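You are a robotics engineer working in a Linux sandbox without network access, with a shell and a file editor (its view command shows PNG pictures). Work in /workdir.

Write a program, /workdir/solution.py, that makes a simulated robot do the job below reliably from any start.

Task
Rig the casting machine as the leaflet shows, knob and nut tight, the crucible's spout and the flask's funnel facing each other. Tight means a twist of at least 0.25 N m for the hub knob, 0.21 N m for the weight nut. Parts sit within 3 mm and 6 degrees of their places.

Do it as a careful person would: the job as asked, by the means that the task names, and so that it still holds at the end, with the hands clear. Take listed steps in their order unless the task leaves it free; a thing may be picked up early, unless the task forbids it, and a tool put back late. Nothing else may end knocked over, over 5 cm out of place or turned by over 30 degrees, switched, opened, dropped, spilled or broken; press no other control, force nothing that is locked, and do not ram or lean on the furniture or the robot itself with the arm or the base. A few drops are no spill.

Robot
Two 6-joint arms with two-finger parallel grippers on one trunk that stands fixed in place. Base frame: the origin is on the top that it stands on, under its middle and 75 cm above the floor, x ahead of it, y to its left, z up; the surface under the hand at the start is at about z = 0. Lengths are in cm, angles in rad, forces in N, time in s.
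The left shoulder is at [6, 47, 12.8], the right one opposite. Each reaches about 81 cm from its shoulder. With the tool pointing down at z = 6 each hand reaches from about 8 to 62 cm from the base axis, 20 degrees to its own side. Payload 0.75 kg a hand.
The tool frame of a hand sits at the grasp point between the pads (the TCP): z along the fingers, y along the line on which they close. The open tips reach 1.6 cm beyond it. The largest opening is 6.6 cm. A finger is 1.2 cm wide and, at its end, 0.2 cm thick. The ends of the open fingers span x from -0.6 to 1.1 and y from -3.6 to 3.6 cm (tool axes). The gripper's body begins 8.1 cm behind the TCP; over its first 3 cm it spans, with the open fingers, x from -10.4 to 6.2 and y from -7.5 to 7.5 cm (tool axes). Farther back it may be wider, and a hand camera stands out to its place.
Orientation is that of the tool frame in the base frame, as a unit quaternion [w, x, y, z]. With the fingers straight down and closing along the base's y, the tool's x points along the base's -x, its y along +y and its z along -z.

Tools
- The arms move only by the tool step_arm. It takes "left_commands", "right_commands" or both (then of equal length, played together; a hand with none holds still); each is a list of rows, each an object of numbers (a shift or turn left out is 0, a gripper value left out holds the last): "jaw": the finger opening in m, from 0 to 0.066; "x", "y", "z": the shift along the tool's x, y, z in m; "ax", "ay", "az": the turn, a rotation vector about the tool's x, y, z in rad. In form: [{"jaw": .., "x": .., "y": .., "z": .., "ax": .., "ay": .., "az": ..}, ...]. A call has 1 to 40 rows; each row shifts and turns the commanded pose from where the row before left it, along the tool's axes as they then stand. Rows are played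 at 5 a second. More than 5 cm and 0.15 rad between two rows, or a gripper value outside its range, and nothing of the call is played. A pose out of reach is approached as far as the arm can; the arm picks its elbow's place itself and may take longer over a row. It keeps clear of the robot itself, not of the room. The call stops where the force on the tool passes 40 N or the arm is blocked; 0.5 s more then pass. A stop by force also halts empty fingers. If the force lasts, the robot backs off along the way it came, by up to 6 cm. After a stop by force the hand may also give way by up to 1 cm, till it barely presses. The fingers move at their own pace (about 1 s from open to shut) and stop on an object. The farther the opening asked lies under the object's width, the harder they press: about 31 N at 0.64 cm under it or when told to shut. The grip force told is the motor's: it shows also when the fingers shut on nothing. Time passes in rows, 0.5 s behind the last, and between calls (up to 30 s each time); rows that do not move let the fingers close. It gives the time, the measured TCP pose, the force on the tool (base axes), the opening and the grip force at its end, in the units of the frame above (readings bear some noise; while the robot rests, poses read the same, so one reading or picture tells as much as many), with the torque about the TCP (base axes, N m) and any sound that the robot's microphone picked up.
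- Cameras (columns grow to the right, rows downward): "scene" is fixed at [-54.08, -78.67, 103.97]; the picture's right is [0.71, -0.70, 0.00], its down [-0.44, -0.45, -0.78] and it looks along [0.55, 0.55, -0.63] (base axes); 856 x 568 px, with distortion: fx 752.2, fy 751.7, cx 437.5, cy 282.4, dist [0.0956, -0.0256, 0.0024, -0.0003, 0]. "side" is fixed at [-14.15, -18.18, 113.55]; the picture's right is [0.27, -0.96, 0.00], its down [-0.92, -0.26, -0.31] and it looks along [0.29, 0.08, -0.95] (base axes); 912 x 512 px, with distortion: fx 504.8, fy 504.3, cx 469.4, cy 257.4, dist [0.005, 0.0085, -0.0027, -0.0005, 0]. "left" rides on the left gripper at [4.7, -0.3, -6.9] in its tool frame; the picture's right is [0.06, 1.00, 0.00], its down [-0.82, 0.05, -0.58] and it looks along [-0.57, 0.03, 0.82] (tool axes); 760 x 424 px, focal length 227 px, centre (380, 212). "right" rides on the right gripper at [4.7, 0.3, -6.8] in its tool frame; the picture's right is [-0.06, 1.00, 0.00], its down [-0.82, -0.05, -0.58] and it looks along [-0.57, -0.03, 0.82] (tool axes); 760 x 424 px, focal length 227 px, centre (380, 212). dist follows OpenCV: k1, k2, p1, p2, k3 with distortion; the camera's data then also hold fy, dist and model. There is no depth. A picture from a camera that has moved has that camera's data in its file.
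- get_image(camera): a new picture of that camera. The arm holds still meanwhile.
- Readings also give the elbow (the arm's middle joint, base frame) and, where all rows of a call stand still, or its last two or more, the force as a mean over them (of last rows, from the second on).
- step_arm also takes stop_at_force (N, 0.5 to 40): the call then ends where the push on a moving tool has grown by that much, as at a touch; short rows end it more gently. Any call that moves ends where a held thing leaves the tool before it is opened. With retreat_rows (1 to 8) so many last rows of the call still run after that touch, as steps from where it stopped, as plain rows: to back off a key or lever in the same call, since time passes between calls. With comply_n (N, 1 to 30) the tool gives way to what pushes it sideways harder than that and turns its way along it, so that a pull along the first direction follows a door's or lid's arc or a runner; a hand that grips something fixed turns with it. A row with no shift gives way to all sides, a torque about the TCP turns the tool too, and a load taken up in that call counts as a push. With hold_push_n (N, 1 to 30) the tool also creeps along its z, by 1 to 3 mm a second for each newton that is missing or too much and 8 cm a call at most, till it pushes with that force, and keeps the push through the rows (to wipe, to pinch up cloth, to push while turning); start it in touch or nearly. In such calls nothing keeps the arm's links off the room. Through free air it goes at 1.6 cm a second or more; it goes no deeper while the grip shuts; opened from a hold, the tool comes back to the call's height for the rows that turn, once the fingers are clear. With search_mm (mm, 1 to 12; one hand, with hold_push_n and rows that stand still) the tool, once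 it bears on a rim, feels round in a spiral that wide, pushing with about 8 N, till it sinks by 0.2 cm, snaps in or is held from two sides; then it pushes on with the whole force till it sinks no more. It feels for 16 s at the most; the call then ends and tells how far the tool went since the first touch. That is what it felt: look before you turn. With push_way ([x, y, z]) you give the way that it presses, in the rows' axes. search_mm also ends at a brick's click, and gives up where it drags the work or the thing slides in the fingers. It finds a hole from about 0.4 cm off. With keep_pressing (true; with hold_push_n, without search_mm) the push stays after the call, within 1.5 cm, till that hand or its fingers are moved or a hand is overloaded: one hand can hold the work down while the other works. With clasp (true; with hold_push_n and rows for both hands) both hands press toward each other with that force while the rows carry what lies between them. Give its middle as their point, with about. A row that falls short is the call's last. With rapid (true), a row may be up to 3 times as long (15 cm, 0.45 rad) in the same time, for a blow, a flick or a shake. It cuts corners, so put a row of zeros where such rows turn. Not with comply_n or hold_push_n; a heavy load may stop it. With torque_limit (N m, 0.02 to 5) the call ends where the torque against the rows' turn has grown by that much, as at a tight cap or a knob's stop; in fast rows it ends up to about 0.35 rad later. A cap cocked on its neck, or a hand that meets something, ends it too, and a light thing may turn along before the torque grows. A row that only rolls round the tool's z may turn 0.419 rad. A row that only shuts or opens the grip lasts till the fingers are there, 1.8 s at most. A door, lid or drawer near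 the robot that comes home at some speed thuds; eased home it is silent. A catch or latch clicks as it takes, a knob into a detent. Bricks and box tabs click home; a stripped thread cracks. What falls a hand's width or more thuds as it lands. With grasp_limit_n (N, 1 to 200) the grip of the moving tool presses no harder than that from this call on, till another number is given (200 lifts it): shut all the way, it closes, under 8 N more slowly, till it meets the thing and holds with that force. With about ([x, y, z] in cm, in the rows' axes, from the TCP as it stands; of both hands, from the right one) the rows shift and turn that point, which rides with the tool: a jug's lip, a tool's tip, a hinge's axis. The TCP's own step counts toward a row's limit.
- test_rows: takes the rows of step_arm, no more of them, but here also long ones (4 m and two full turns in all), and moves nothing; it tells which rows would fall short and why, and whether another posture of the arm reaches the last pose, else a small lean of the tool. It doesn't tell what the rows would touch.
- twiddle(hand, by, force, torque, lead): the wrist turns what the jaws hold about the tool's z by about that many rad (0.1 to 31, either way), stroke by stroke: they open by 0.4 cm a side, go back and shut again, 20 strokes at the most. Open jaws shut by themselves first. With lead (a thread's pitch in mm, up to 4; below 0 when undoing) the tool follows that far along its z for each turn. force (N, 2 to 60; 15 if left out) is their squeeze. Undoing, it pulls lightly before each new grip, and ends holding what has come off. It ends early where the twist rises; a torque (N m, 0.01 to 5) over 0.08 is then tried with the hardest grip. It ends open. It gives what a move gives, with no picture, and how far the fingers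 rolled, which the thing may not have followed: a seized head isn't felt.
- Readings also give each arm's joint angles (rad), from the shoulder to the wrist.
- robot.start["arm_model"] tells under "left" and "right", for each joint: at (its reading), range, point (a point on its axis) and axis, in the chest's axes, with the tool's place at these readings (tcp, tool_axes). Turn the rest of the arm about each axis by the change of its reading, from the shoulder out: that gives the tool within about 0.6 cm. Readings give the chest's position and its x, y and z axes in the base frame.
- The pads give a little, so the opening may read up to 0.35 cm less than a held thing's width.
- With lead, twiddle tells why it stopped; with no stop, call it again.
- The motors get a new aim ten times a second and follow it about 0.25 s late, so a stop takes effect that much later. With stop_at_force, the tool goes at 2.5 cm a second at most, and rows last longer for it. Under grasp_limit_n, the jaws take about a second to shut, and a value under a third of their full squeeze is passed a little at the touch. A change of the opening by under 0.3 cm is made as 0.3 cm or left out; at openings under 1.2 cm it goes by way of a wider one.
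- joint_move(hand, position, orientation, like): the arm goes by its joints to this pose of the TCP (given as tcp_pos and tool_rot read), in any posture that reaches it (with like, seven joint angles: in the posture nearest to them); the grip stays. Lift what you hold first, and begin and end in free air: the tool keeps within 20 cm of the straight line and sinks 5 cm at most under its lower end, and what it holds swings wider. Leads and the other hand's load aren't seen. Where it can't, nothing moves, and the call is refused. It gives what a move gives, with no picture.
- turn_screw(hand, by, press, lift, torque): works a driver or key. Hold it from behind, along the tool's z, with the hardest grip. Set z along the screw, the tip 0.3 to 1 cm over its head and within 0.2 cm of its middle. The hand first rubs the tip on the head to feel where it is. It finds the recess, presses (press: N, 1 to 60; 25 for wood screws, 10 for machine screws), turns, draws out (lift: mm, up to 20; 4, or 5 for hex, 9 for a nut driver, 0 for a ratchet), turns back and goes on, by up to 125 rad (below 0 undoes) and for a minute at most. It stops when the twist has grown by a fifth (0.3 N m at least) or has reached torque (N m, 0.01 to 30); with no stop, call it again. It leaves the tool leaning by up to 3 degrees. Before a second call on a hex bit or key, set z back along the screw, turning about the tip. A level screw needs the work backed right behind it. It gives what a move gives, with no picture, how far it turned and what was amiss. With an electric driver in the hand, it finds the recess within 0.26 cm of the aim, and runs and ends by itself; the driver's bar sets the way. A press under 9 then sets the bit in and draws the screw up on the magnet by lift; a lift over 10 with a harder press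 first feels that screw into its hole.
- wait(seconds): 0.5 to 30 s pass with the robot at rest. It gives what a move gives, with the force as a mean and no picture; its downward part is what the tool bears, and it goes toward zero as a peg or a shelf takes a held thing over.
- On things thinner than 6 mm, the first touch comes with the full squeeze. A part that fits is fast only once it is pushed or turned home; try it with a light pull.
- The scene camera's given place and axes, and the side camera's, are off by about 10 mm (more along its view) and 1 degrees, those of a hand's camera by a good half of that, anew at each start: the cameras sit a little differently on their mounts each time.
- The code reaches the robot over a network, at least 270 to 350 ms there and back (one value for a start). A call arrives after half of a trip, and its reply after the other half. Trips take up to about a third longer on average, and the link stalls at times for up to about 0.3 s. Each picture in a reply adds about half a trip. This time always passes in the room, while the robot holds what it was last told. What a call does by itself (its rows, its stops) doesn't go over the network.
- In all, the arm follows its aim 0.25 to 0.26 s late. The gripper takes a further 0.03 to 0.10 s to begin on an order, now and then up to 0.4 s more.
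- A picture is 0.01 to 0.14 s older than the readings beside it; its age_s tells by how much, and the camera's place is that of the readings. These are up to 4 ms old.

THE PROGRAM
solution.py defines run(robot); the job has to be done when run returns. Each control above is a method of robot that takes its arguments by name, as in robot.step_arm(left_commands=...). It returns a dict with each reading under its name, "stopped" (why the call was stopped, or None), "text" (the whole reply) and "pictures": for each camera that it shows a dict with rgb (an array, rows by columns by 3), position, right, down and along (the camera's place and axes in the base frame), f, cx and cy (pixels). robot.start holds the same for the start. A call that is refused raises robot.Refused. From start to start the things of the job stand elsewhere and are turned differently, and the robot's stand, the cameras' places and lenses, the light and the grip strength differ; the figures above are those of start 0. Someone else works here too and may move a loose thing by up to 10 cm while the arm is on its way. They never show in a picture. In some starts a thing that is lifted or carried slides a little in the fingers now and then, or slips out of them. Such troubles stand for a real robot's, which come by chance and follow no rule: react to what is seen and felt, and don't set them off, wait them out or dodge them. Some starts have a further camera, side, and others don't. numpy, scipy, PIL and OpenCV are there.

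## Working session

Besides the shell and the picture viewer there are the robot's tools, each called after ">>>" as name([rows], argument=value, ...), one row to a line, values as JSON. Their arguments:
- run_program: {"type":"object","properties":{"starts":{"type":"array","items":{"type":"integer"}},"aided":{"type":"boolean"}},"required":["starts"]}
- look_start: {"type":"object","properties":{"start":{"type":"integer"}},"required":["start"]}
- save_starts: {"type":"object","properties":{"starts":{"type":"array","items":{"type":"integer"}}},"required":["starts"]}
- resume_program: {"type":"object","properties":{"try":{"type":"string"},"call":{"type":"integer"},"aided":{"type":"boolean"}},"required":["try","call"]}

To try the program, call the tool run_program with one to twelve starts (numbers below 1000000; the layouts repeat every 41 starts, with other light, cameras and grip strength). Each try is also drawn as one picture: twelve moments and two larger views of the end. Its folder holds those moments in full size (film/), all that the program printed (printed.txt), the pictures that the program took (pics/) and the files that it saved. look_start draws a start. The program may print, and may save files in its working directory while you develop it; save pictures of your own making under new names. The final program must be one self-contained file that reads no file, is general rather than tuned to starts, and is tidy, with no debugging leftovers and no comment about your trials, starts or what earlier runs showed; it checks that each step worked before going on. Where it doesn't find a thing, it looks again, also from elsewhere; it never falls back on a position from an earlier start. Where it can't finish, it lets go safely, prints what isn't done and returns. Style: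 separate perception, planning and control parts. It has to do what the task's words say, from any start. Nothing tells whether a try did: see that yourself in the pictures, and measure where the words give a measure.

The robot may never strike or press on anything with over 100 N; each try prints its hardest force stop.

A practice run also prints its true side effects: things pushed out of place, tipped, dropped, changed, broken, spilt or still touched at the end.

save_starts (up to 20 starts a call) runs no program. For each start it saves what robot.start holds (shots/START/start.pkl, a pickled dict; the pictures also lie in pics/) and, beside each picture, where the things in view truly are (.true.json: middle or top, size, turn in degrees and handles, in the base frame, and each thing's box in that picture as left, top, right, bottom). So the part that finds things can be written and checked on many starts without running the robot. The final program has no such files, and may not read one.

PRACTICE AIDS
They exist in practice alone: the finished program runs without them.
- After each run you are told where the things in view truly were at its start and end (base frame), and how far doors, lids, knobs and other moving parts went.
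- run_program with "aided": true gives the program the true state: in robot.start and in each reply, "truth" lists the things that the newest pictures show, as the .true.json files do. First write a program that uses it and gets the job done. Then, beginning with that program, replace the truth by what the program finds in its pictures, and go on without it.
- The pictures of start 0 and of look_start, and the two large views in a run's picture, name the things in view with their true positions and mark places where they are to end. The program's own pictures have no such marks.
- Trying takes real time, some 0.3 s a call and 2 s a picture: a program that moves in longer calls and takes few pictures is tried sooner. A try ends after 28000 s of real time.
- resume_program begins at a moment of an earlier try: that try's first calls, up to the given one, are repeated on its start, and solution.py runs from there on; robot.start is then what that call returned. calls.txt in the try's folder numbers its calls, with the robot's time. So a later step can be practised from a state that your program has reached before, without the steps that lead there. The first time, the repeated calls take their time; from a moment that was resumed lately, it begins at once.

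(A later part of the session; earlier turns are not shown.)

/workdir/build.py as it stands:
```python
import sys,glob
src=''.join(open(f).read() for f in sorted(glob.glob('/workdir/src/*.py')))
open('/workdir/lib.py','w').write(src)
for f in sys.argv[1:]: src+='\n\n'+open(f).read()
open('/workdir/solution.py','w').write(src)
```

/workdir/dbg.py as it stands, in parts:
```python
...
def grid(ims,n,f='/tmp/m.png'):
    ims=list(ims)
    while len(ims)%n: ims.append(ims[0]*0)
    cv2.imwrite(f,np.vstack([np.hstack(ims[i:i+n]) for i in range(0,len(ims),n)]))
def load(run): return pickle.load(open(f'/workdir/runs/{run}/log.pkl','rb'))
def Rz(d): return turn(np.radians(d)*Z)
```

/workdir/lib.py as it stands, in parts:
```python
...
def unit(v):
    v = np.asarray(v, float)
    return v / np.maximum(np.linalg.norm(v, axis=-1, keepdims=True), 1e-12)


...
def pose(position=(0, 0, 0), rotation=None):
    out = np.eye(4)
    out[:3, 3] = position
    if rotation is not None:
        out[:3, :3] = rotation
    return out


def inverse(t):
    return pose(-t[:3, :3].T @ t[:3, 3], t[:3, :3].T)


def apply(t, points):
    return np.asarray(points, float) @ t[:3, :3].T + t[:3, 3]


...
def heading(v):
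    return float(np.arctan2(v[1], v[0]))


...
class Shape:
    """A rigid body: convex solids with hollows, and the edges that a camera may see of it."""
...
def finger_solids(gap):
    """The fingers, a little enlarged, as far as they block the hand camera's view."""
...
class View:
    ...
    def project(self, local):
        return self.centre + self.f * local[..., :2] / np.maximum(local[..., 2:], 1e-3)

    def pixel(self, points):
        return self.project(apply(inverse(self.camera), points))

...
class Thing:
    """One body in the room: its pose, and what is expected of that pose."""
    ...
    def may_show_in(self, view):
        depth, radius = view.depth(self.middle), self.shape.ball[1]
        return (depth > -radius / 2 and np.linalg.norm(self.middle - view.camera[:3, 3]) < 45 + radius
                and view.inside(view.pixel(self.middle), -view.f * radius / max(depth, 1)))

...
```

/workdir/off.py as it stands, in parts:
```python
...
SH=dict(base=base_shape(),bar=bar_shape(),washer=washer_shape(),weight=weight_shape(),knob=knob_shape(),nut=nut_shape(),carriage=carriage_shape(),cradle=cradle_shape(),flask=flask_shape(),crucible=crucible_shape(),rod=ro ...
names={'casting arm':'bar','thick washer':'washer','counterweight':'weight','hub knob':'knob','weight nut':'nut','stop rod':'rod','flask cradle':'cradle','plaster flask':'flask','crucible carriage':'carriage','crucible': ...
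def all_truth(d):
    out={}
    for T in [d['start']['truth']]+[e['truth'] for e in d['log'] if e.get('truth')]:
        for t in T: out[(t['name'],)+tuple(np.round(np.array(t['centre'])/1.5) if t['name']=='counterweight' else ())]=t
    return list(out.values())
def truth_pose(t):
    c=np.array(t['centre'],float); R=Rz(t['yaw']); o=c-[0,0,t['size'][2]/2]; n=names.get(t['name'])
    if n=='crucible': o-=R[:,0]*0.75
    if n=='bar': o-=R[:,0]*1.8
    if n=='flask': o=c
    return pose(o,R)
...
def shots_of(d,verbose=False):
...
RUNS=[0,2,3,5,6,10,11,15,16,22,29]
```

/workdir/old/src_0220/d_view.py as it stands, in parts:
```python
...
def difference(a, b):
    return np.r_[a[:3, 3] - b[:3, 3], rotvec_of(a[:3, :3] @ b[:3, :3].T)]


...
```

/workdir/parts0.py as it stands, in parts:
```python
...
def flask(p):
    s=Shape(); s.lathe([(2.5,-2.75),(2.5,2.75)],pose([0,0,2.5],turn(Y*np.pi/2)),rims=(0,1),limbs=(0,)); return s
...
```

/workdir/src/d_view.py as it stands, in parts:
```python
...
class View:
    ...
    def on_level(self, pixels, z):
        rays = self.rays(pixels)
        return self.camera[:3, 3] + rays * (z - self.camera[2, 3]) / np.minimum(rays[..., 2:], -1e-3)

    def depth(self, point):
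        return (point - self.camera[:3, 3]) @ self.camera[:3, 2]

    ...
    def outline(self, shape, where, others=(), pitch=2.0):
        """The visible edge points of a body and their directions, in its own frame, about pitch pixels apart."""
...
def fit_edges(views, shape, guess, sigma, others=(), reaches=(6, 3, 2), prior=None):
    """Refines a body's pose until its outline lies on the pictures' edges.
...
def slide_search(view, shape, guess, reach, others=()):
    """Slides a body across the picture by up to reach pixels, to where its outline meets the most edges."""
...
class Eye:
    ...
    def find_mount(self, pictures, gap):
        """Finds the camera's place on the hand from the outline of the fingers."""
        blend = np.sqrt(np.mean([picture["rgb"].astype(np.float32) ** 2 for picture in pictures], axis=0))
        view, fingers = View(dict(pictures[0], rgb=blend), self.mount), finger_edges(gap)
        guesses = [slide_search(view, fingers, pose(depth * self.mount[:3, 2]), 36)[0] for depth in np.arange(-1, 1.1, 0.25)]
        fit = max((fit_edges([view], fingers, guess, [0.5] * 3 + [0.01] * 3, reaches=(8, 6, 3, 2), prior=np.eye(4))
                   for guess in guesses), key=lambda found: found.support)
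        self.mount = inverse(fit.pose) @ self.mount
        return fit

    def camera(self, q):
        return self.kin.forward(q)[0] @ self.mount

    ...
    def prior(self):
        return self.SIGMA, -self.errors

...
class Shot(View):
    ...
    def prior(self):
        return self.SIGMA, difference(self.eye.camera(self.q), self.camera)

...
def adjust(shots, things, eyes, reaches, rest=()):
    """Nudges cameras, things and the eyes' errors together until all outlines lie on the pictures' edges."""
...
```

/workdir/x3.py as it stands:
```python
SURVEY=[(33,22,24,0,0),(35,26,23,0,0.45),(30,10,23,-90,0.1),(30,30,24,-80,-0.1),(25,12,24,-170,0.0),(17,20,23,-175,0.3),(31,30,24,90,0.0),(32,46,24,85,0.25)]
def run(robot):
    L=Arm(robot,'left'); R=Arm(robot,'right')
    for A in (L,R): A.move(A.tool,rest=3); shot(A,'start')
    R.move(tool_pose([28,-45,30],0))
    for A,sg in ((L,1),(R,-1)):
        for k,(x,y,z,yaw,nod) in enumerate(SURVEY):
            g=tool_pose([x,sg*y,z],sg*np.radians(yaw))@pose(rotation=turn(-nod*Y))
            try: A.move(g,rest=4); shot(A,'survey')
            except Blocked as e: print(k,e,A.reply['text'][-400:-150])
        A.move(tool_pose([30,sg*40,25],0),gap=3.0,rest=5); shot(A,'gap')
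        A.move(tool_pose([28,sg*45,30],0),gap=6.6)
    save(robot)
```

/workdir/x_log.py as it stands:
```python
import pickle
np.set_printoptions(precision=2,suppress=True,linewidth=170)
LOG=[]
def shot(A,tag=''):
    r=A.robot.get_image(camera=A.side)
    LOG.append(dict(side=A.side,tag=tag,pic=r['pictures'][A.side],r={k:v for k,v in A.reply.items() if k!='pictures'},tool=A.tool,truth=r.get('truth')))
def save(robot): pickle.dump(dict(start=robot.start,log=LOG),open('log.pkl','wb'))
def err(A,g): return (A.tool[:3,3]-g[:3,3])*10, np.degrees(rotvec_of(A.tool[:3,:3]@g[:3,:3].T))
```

```bash
cd /workdir && sed -i 's/pose(depth \* self.mount\[:3, 2\]), 36)\[0\] for depth in np.arange(-1, 1.1, 0.25)\]/pose(depth * self.mount[:3, 2]), 45)[0] for depth in np.linspace(-1.5, 1.5, 11)]/' src/d_view.py && python3 build.py x_log.py x3.py && cat > /tmp/a.py <<'E'
from off import *
import sys
K={n:types.SimpleNamespace(name=n,shape=s) for n,s in SH.items()}
def green(v):
    r,g,b=np.moveaxis(v.rgb.astype(np.float32),2,0); return ((g>r*1.15)&(g>b*1.05)).astype(np.uint8)
for s in map(int,sys.argv[1:]) if len(sys.argv)>1 else RUNS:
    d=load('010_start%d'%s); t=time.time(); eyes,shots=shots_of(d); T=all_truth(d)
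    found=[]
    for v in shots:
        n,lab,st,cen=cv2.connectedComponentsWithStats(cv2.morphologyEx(green(v),cv2.MORPH_CLOSE,np.ones((5,5))))
        for i in range(1,n):
            p=v.on_level(cen[i],2.5); area=st[i,4]*(v.depth(p)/v.f)**2
            if not 40<area<300 or p[0]<10 or np.linalg.norm(p-v.camera[:3,3])>48: continue
            G,sc=slide_search(v,SH['base'],pose([*p[:2],0],Rz(-90)),40)
            F=fit_edges([v],SH['base'],G,[3,3,2,.08,.08,.1],reaches=(10,8,6,4,3,2))
            if F.support>0.5 and F.count>150: found.append((v,F))
    ctr=np.median([F.pose[:3,3] for v,F in found],axis=0)
    base=Thing(K['base'],pose([*ctr[:2],0],Rz(-90))); base.sigma=np.array([5,5,.01,1e-3,1e-3,.3])
    for v,F in found: v.camera=base.pose@inverse(F.pose)@v.camera
    adjust([v for v,F in found],[base],eyes.values(),(2,2))
    for v in shots:
        if v not in [f[0] for f in found]: v.camera=v.eye.camera(v.q)
    print(s,'base',[(v.eye is eyes['left'],round(F.support,2),F.count) for v,F in found],base.pose[:3,3],np.degrees(heading(base.pose[:3,0])),'%.1fs'%(time.time()-t))
    things=[base]
    for tr in T:
        if tr['name'] in names and (tr['tilt']<2 or 'flask' in tr['name']):
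            th=Thing(K[names[tr['name']]],truth_pose(tr)); th.truth=th.pose
            near=sorted([v for v in shots if th.may_show_in(v)],key=lambda v:-len(v.outline(th.shape,th.pose)[0]))
            th.pose=slide_search(near[0],th.shape,th.pose,15)[0]
            things.append(th)
    adjust(shots,things,eyes.values(),(10,8,6,4,3,2))
    print('   %.1fs'%(time.time()-t),'slack',np.median([np.abs(v.prior()[1]) for v in shots],0)*[10,10,10,57,57,57],np.max([np.abs(v.prior()[1]) for v in shots],0)*[10,10,10,57,57,57])
    for E in eyes.values(): print('   ',E.errors*np.r_[[57.3]*6,1,1,1,57,57,1,1,1,57,57,57])
    for th in things[1:]:
        F=fit_edges(shots,th.shape,th.pose,[.1]*3+[.1]*3,[(o.shape,o.pose) for o in things if o is not th],reaches=(2,))
        print('     %-9s'%th.kind.name,difference(th.pose,th.truth)*[10,10,10,57,57,57],'%.2f %d'%(F.support,F.count))
    pickle.dump(dict(cams=[v.camera for v in shots],things=[(th.kind.name,th.pose) for th in things]),open('runs/010_start%d/cal.pkl'%s,'wb'))
E
./py /tmp/a.py 0 2 16
```

```text
0 base [(True, np.float64(0.66), 432), (True, np.float64(0.68), 493), (True, np.float64(0.67), 295), (False, np.float64(0.59), 457)] [36.9   6.41  0.  ] -90.488765557393 1.1s
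   2.4s slack [0.06 0.1  0.2  0.02 0.02 0.02] [0.2  0.32 0.47 0.07 0.1  0.07]
    [ 0.06 -0.15  0.3  -0.17  0.89  1.66  0.07 -0.02  0.02  0.02 -0.05 -0.02 -0.01  0.05  0.15  0.09 -0.02]
    [-0.03  0.12  0.09 -0.31  1.42 -3.27  0.09  0.01 -0.   -0.19 -0.06 -0.02  0.03 -0.07 -0.15  0.16 -0.03]
     bar       [-3.93 -0.14 -0.65 -0.38  0.25  0.19] 0.87 2789
     washer    [-3.59 -0.11 -0.09  0.32 -1.63  4.31] 0.81 234
     weight    [-3.72  0.35 -0.42  0.85 -0.46 -2.71] 0.83 658
     weight    [-4.41  0.37 -0.5  -0.58  1.31 -1.14] 0.82 587
     weight    [-3.1   0.88 -0.42  1.13 -1.88  0.11] 0.82 526
     rod       [-3.17  0.36 -0.01  0.17 -0.29 -6.06] 0.69 265
     cradle    [-5.13  0.09 -0.88 -0.22  0.17 -0.11] 0.79 783
     flask     [-4.32 -1.1   0.34 -2.63 -0.27  0.08] 0.65 801
     carriage  [-3.11 -0.96 -1.34 -0.58 -0.75 -0.53] 0.76 1011
     crucible  [-3.88  0.08 -1.09  0.15 -0.18 -0.07] 0.69 1091
2 base [(True, np.float64(0.79), 468), (True, np.float64(0.74), 403), (True, np.float64(0.81), 340), (True, np.float64(0.74), 315), (False, np.float64(0.79), 448), (False, np.float64(0.78), 307), (False, np.float64(0.77), 448)] [32.8  11.69  0.  ] -89.85266912631073 1.1s
   2.4s slack [0.09 0.17 0.17 0.03 0.02 0.03] [0.35 0.34 0.32 0.08 0.12 0.06]
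    [ 0.89  0.22 -0.22 -3.23 -0.2  -0.15 -0.05 -0.19 -0.02  0.18 -0.11 -0.04  0.01  0.03  0.17  0.12  0.  ]
    [ 0.96  0.26 -0.23 -2.46 -0.66 -3.98 -0.06  0.14 -0.04 -0.06 -0.08 -0.04 -0.01  0.04 -0.21  0.09 -0.04]
     bar       [ 1.87  1.06 -0.46 -0.01 -0.07 -0.16] 0.86 2288
     washer    [ 2.86  2.63 -0.82  0.4  -2.36 -0.04] 0.87 187
     weight    [ 1.14  1.45 -0.48  0.89  2.5  -5.08] 0.83 666
     weight    [ 1.49  1.44 -0.8   0.4   0.48  0.26] 0.81 403
     weight    [ 1.64  1.31 -0.4  -0.36 -0.08 -0.45] 0.85 435
     rod       [ 1.9   1.09  0.18 -0.17 -0.05 -6.9 ] 0.67 390
     cradle    [ 2.12  0.67 -0.82  0.09 -0.13  0.29] 0.77 1617
     flask     [ 1.95  0.24 -0.24 -3.95 -0.99 -0.05] 0.69 775
     carriage  [ 1.43 -0.2  -1.03 -0.49  0.01  0.55] 0.82 651
     crucible  [ 1.43 -0.18 -0.43 -0.18 -0.26  0.62] 0.72 816
     knob      [ 1.68  1.22  0.12 -0.73  0.24 10.09] 0.67 568
     nut       [  6.13   1.71   1.64   2.68 -17.14  -3.23] 0.73 398
16 base [(True, np.float64(0.81), 431), (True, np.float64(0.79), 263), (True, np.float64(0.77), 499), (True, np.float64(0.76), 287), (True, np.float64(0.8), 248), (False, np.float64(0.77), 518), (False, np.float64(0.78), 297), (False, np.float64(0.81), 384)] [37.44  6.34 -0.  ] -90.20083754437863 1.1s
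   2.4s slack [0.12 0.11 0.13 0.04 0.03 0.03] [0.36 0.33 0.55 0.09 0.1  0.11]
    [-0.01  0.13 -0.39  1.18  0.39 -0.34  0.01  0.   -0.02  0.   -0.04 -0.04  0.03  0.08  0.21  0.12  0.  ]
    [ 0.11 -0.03  0.05 -1.34  1.66  2.92  0.06  0.08 -0.09 -0.18 -0.1  -0.04 -0.04 -0.03 -0.19  0.13  0.03]
     washer    [-2.79 -1.19 -0.74 -0.61 -0.03  0.  ] 0.93 233
     weight    [ 0.31 -1.37  0.75  0.68 -2.17 -0.43] 0.78 601
     weight    [-1.38 -1.18 -0.56  0.71 -1.93 -0.86] 0.79 604
     rod       [ 0.66 -2.16  0.41  0.33 -0.19 -0.23] 0.69 307
     cradle    [-2.97 -1.67 -1.11  0.19 -0.13 -0.46] 0.79 1450
     flask     [-2.22 -2.51  0.04  2.08 -1.6  -0.35] 0.65 739
     carriage  [-5.01 -1.25 -1.   -0.63 -0.45 -0.58] 0.76 1114
     crucible  [-4.81 -0.63 -1.31 -0.13  0.24 -0.79] 0.74 1122
     knob      [ 0.25 -1.41  0.84 -0.3  -0.11  2.71] 0.71 496
     nut       [ 1.42 -3.27  0.48  0.16 -3.59  0.44] 0.65 305
```

```bash
cd /workdir && ./py /tmp/a.py | grep -A1 base | cut -c1-250 | sed 's/np.float64//g' | grep -v '^--'; cat > /tmp/c.py <<'E'
from off import *
import matplotlib
E
python3 -c "import matplotlib" ; cat > /tmp/c.py <<'E'
from off import *
def sil(v,S,T):
    m=np.zeros(v.rgb.shape[:2],np.uint8)
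    for h in S.hulls:
        P=apply(inverse(v.camera)@T,h)
        if P[:,2].min()<0.5: P=P[P[:,2]>0.5]
        if len(P)>2: cv2.fillConvexPoly(m,cv2.convexHull(np.round(np.clip(v.project(P),-3000,3000)).astype(np.int32)),1)
    return m
data={}
for s in RUNS:
    d=load('010_start%d'%s); eyes,shots=shots_of(d); c=pickle.load(open('runs/010_start%d/cal.pkl'%s,'rb'))
    tabs=[]
    for v,C in zip(shots,c['cams']):
        v.camera=C; F=cv2.dilate(sil(v,finger_solids(6.6),v.tool),np.ones((7,7)))
        px=np.stack(np.meshgrid(np.arange(760),np.arange(424)),-1); P=v.on_level(px,0)
        ok=(P[...,0]>5)&(P[...,0]<52)&(abs(P[...,1])<42)&(F==0)
        L=np.log(cv2.GaussianBlur(v.rgb,(0,0),0.8).astype(np.float32)+4)
        if ok.sum()<8000: ok=(P[...,0]>15)&(P[...,0]<58)&(abs(P[...,1])<58)&(F==0)
        tab=np.median(L[ok],0); tabs.append(np.exp(tab)-4); L-=tab
        f=np.stack([L.mean(2),L[...,0]-L[...,1],L[...,2]-L[...,1]],-1)
        data.setdefault('table',[]).append(f[ok][::40])
        ms=[sil(v,SH[n],T) for n,T in c['things']]
        for i,(n,T) in enumerate(c['things']):
            if np.linalg.norm(T[:3,3]-C[:3,3])>42: continue
            m=ms[i]
            if n=='rod':
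                S=Shape(); S.hulls=SH['rod'].hulls[:1]; m=sil(v,S,T)
            m=cv2.erode(m,np.ones((3,3)))&(F==0)&(sum(ms[:i]+ms[i+1:])==0)
            if m.sum()>30: x=f[m>0]; data.setdefault(n,[]).append(x[::len(x)//150+1])
    tabs=np.array(tabs); print(s,tabs[:8].mean(0),tabs[:8].std(0),tabs[8:].mean(0),tabs[8:].std(0))
ims=[]
for n,x in data.items():
    x=np.vstack(x); print('%-9s'%n,*[np.percentile(x[:,i],[5,25,50,75,95]) for i in range(3)])
    row=[]
    for (i,j,ri,rj) in((1,2,(-1.4,1.4),(-1.4,1.4)),(1,0,(-1.4,1.4),(-1.8,1.0))):
        H=np.histogram2d(x[:,j],x[:,i],112,[rj,ri])[0][::-1]; H=(255*(H/H.max())**0.4).astype(np.uint8); H=cv2.resize(H,None,fx=2,fy=2,interpolation=0); H=cv2.cvtColor(H,cv2.COLOR_GRAY2BGR)
        for g in np.arange(-1.5,1.6,.5):
            a=int((g-ri[0])/2.8*224); b=int(224-(g-rj[0])/2.8*224); col=(0,0,200) if g==0 else (90,60,0)
            if 0<=a<224: H[::3,a]=col
            if 0<=b<224: H[b,::3]=col
        H[0]=255;H[:,0]=255; cv2.putText(H,n,(4,14),0,.5,(0,255,255)); row.append(H)
    ims.append(np.hstack(row))
grid(ims,3)
E
./py /tmp/c.py
```

```text
0 base [(True, (0.66), 432), (True, (0.68), 493), (True, (0.67), 295), (False, (0.59), 457)] [36.9   6.41  0.  ] -90.488765557393 1.1s
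   2.5s slack [0.06 0.1  0.2  0.02 0.02 0.02] [0.2  0.32 0.47 0.07 0.1  0.07]
2 base [(True, (0.79), 468), (True, (0.74), 403), (True, (0.81), 340), (True, (0.74), 315), (False, (0.79), 448), (False, (0.78), 307), (False, (0.77), 448)] [32.8  11.69  0.  ] -8
   2.5s slack [0.09 0.17 0.17 0.03 0.02 0.03] [0.35 0.34 0.32 0.08 0.12 0.06]
3 base [(True, (0.78), 510), (True, (0.79), 342), (True, (0.77), 258), (True, (0.78), 360), (False, (0.74), 481), (False, (0.7), 484), (False, (0.72), 287), (False, (0.74
   2.4s slack [0.09 0.11 0.1  0.03 0.03 0.05] [0.26 0.36 0.42 0.15 0.08 0.22]
5 base [(True, (0.72), 433), (True, (0.76), 533), (True, (0.73), 304), (False, (0.75), 509), (False, (0.7), 346), (False, (0.71), 252), (False, (0.75), 332)] [38.32  6.77  0.  ] -8
   2.3s slack [0.07 0.16 0.18 0.03 0.03 0.02] [0.23 0.45 0.59 0.1  0.08 0.07]
6 base [(True, (0.66), 430), (True, (0.69), 519), (True, (0.64), 296), (False, (0.77), 448), (False, (0.83), 166), (False, (0.73), 286), (False, (0.71), 313)] [37.72  6.1   0.  ] -
   2.1s slack [0.11 0.16 0.16 0.03 0.03 0.02] [0.23 0.37 0.36 0.08 0.05 0.12]
10 base [(True, (0.75), 485), (True, (0.73), 499), (True, (0.74), 293), (True, (0.63), 263), (False, (0.72), 454), (False, (0.53), 184), (False, (0.72), 304), (False, (0.
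   2.5s slack [0.13 0.12 0.08 0.02 0.01 0.03] [0.52 0.53 0.22 0.08 0.07 0.13]
11 base [(True, (0.66), 486), (True, (0.68), 390), (True, (0.69), 283), (False, (0.7), 493), (False, (0.67), 372), (False, (0.69), 270), (False, (0.68), 315)] [37.69  1.77  0.  ] -
   2.6s slack [0.11 0.12 0.12 0.04 0.03 0.03] [0.34 0.44 0.29 0.13 0.07 0.07]
15 base [(True, (0.78), 459), (True, (0.8), 273), (True, (0.77), 355), (True, (0.76), 254), (True, (0.61), 254), (False, (0.77), 453), (False, (0.73), 486), (False, (0.78
   2.5s slack [0.15 0.14 0.14 0.04 0.03 0.02] [0.4  0.72 0.61 0.11 0.16 0.09]
16 base [(True, (0.81), 431), (True, (0.79), 263), (True, (0.77), 499), (True, (0.76), 287), (True, (0.8), 248), (False, (0.77), 518), (False, (0.78), 297), (False, (0.81
   2.3s slack [0.12 0.11 0.13 0.04 0.03 0.03] [0.36 0.33 0.55 0.09 0.1  0.11]
22 base [(True, (0.59), 531), (True, (0.65), 512), (True, (0.58), 297), (True, (0.57), 356), (False, (0.77), 446), (False, (0.67), 344), (False, (0.73), 255), (False, (0.
   2.5s slack [0.11 0.1  0.16 0.04 0.05 0.02] [0.3  0.29 0.51 0.11 0.16 0.16]
29 base [(True, (0.81), 477), (True, (0.84), 293), (True, (0.78), 433), (True, (0.74), 421), (False, (0.68), 232), (False, (0.76), 389)] [37.91 26.34  0.  ] -89.50600087265718 1.0s
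   2.3s slack [0.08 0.08 0.19 0.03 0.03 0.03] [0.26 0.34 0.86 0.09 0.11 0.14]
0 [136.75 101.5   74.5 ] [8.15 6.4  5.05] [117.5   94.62  73.25] [6.5  5.41 4.6 ]
2 [93.88 70.75 51.88] [7.41 5.17 3.66] [102.62  79.38  59.88] [4.82 4.   3.55]
3 [125.38  95.75  76.  ] [8.2  6.04 5.39] [110.25  84.62  66.38] [5.36 4.55 4.15]
5 [151.38 118.88  92.25] [8.5  6.72 5.7 ] [116.75  91.25  71.38] [6.57 5.17 4.69]
6 [147.38 105.75  73.75] [7.68 5.63 4.05] [187.62 144.75 106.75] [12.11 10.69  8.58]
10 [112.    89.5   68.88] [2.55 2.5  2.03] [110.38  89.25  70.38] [6.54 5.38 4.64]
11 [114.75  88.63  66.62] [5.65 4.3  3.46] [107.    82.62  63.5 ] [6.36 5.19 4.5 ]
15 [117.12  96.75  74.62] [8.58 6.94 5.34] [104.12  88.88  71.25] [5.75 5.58 5.04]
16 [99.5  76.88 56.62] [6.63 4.65 3.5 ] [98.5  76.75 58.62] [5.36 4.29 3.57]
22 [115.5   88.38  65.88] [7.23 5.27 4.08] [120.12  94.    72.5 ] [2.47 1.87 2.12]
29 [136.25 100.62  75.12] [8.6  5.96 4.37] [125.88  94.88  71.62] [7.94 6.19 4.9 ]
table     [-0.49 -0.1  -0.    0.08  0.49] [-0.38 -0.03 -0.    0.01  0.03] [-0.1  -0.02 -0.    0.02  0.23]
base      [-0.82 -0.34 -0.15  0.12  0.56] [-0.68 -0.59 -0.52 -0.28 -0.22] [-0.07 -0.    0.04  0.16  0.24]
bar       [-0.26  0.43  0.68  0.83  0.96] [-0.27 -0.24 -0.23 -0.22 -0.08] [0.09 0.22 0.24 0.25 0.27]
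washer    [-0.7   0.21  0.45  0.64  0.95] [-0.25 -0.24 -0.22 -0.19 -0.03] [0.03 0.2  0.23 0.24 0.25]
weight    [-1.17 -0.26 -0.14 -0.02  0.08] [0.49 0.58 0.67 0.79 0.94] [-0.05  0.12  0.16  0.18  0.2 ]
rod       [-0.37 -0.25 -0.1   0.19  0.35] [-0.07 -0.03  0.01  0.03  0.06] [-1.53 -1.39 -1.09 -0.88 -0.67]
flask     [-0.69 -0.32 -0.08  0.11  0.3 ] [-0.19 -0.16 -0.15 -0.12 -0.03] [0.03 0.12 0.15 0.17 0.19]
carriage  [-0.95 -0.51 -0.27 -0.12  0.04] [-0.7  -0.6  -0.55 -0.49 -0.33] [0.52 0.6  0.64 0.67 0.75]
crucible  [-0.26 -0.04  0.15  0.54  0.74] [-0.21 -0.19 -0.18 -0.17 -0.13] [0.08 0.11 0.13 0.15 0.17]
cradle    [-1.29 -0.85 -0.66 -0.54 -0.42] [-0.25 -0.23 -0.22 -0.19 -0.09] [0.12 0.22 0.25 0.26 0.28]
knob      [-1.52 -0.73 -0.57 -0.42 -0.22] [-0.25 -0.23 -0.21 -0.17 -0.01] [0.01 0.19 0.23 0.25 0.27]
nut       [-1.13 -0.25  0.02  0.47  0.8 ] [-0.26 -0.08  0.02  0.04  0.25] [-1.15 -0.84 -0.71 -0.52 -0.14]Traceback (most recent call last):
  File "<string>", line 1, in <module>
    import matplotlib
ModuleNotFoundError: No module named 'matplotlib'
```

View /tmp/m.png

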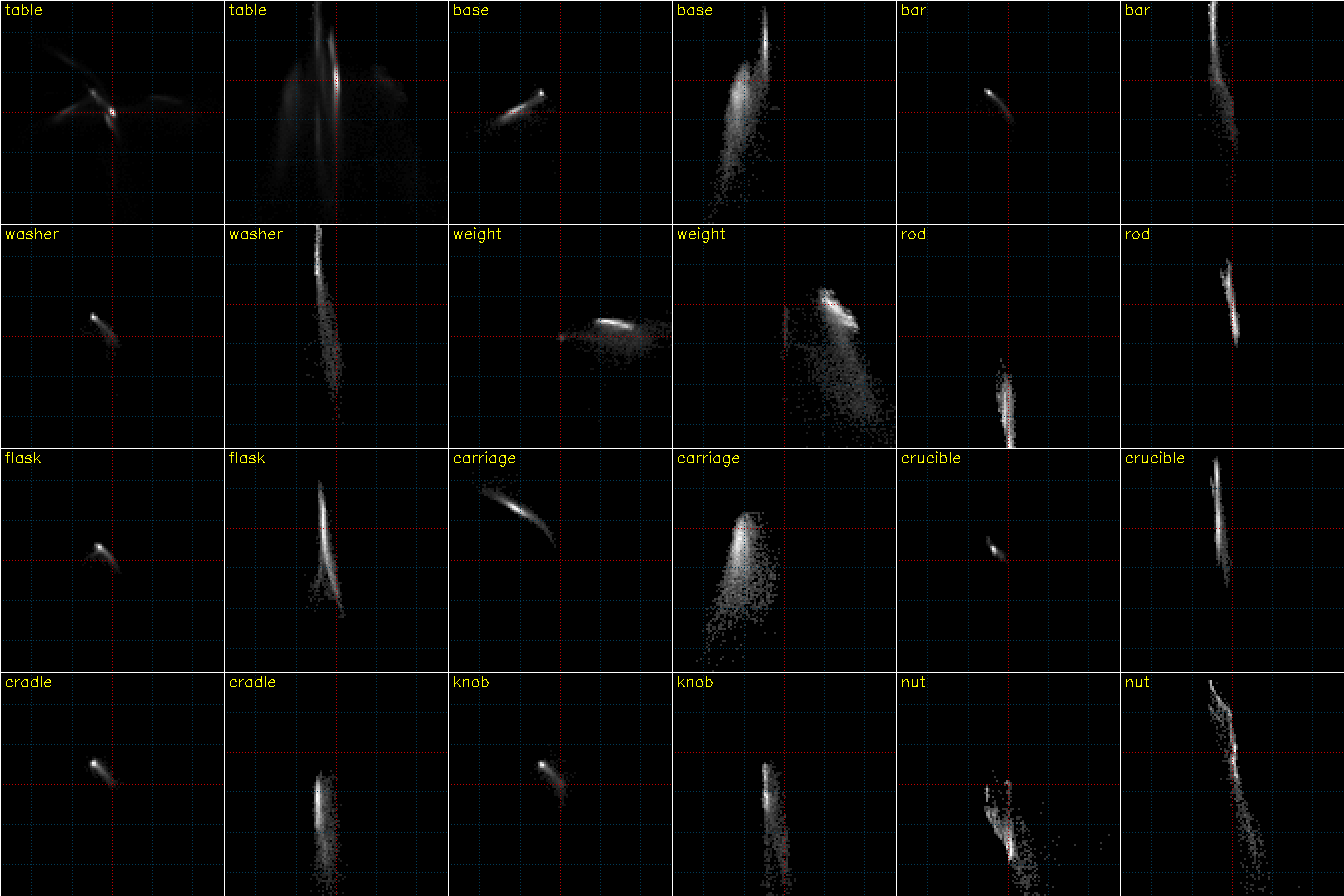

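```bash
cd /workdir
cat > /tmp/b.py <<'E'
from off import *
ims=[]
for s in (6,16,10,11,22,2):
    d=load('010_start%d'%s); eyes,shots=shots_of(d); c=pickle.load(open('runs/010_start%d/cal.pkl'%s,'rb'))
    for v,C in zip(shots,c['cams']): v.camera=C
    T=[T for n,T in c['things'] if n=='flask'][0]
    vs=sorted([v for v in shots if len(v.outline(SH['flask'],T)[0])>70],key=lambda v:np.linalg.norm(v.camera[:3,3]-T[:3,3]))[:6]
    for v in vs:
        p=v.pixel(T[:3,3]); im=cv2.getRectSubPix(v.rgb,(90,90),tuple(map(float,p)))[::-1,::-1,::-1]; im=cv2.resize(im,(180,180),interpolation=cv2.INTER_CUBIC)
        e=unit(apply(inverse(T),v.camera[:3,3])); cv2.putText(im,'%.2f'%e[0],(2,12),0,.45,(0,255,255)); ims.append(im)
    while len(ims)%6: ims.append(ims[0]*0)
grid(ims,6)
E
./py /tmp/b.py
```

```text
(no output)
```

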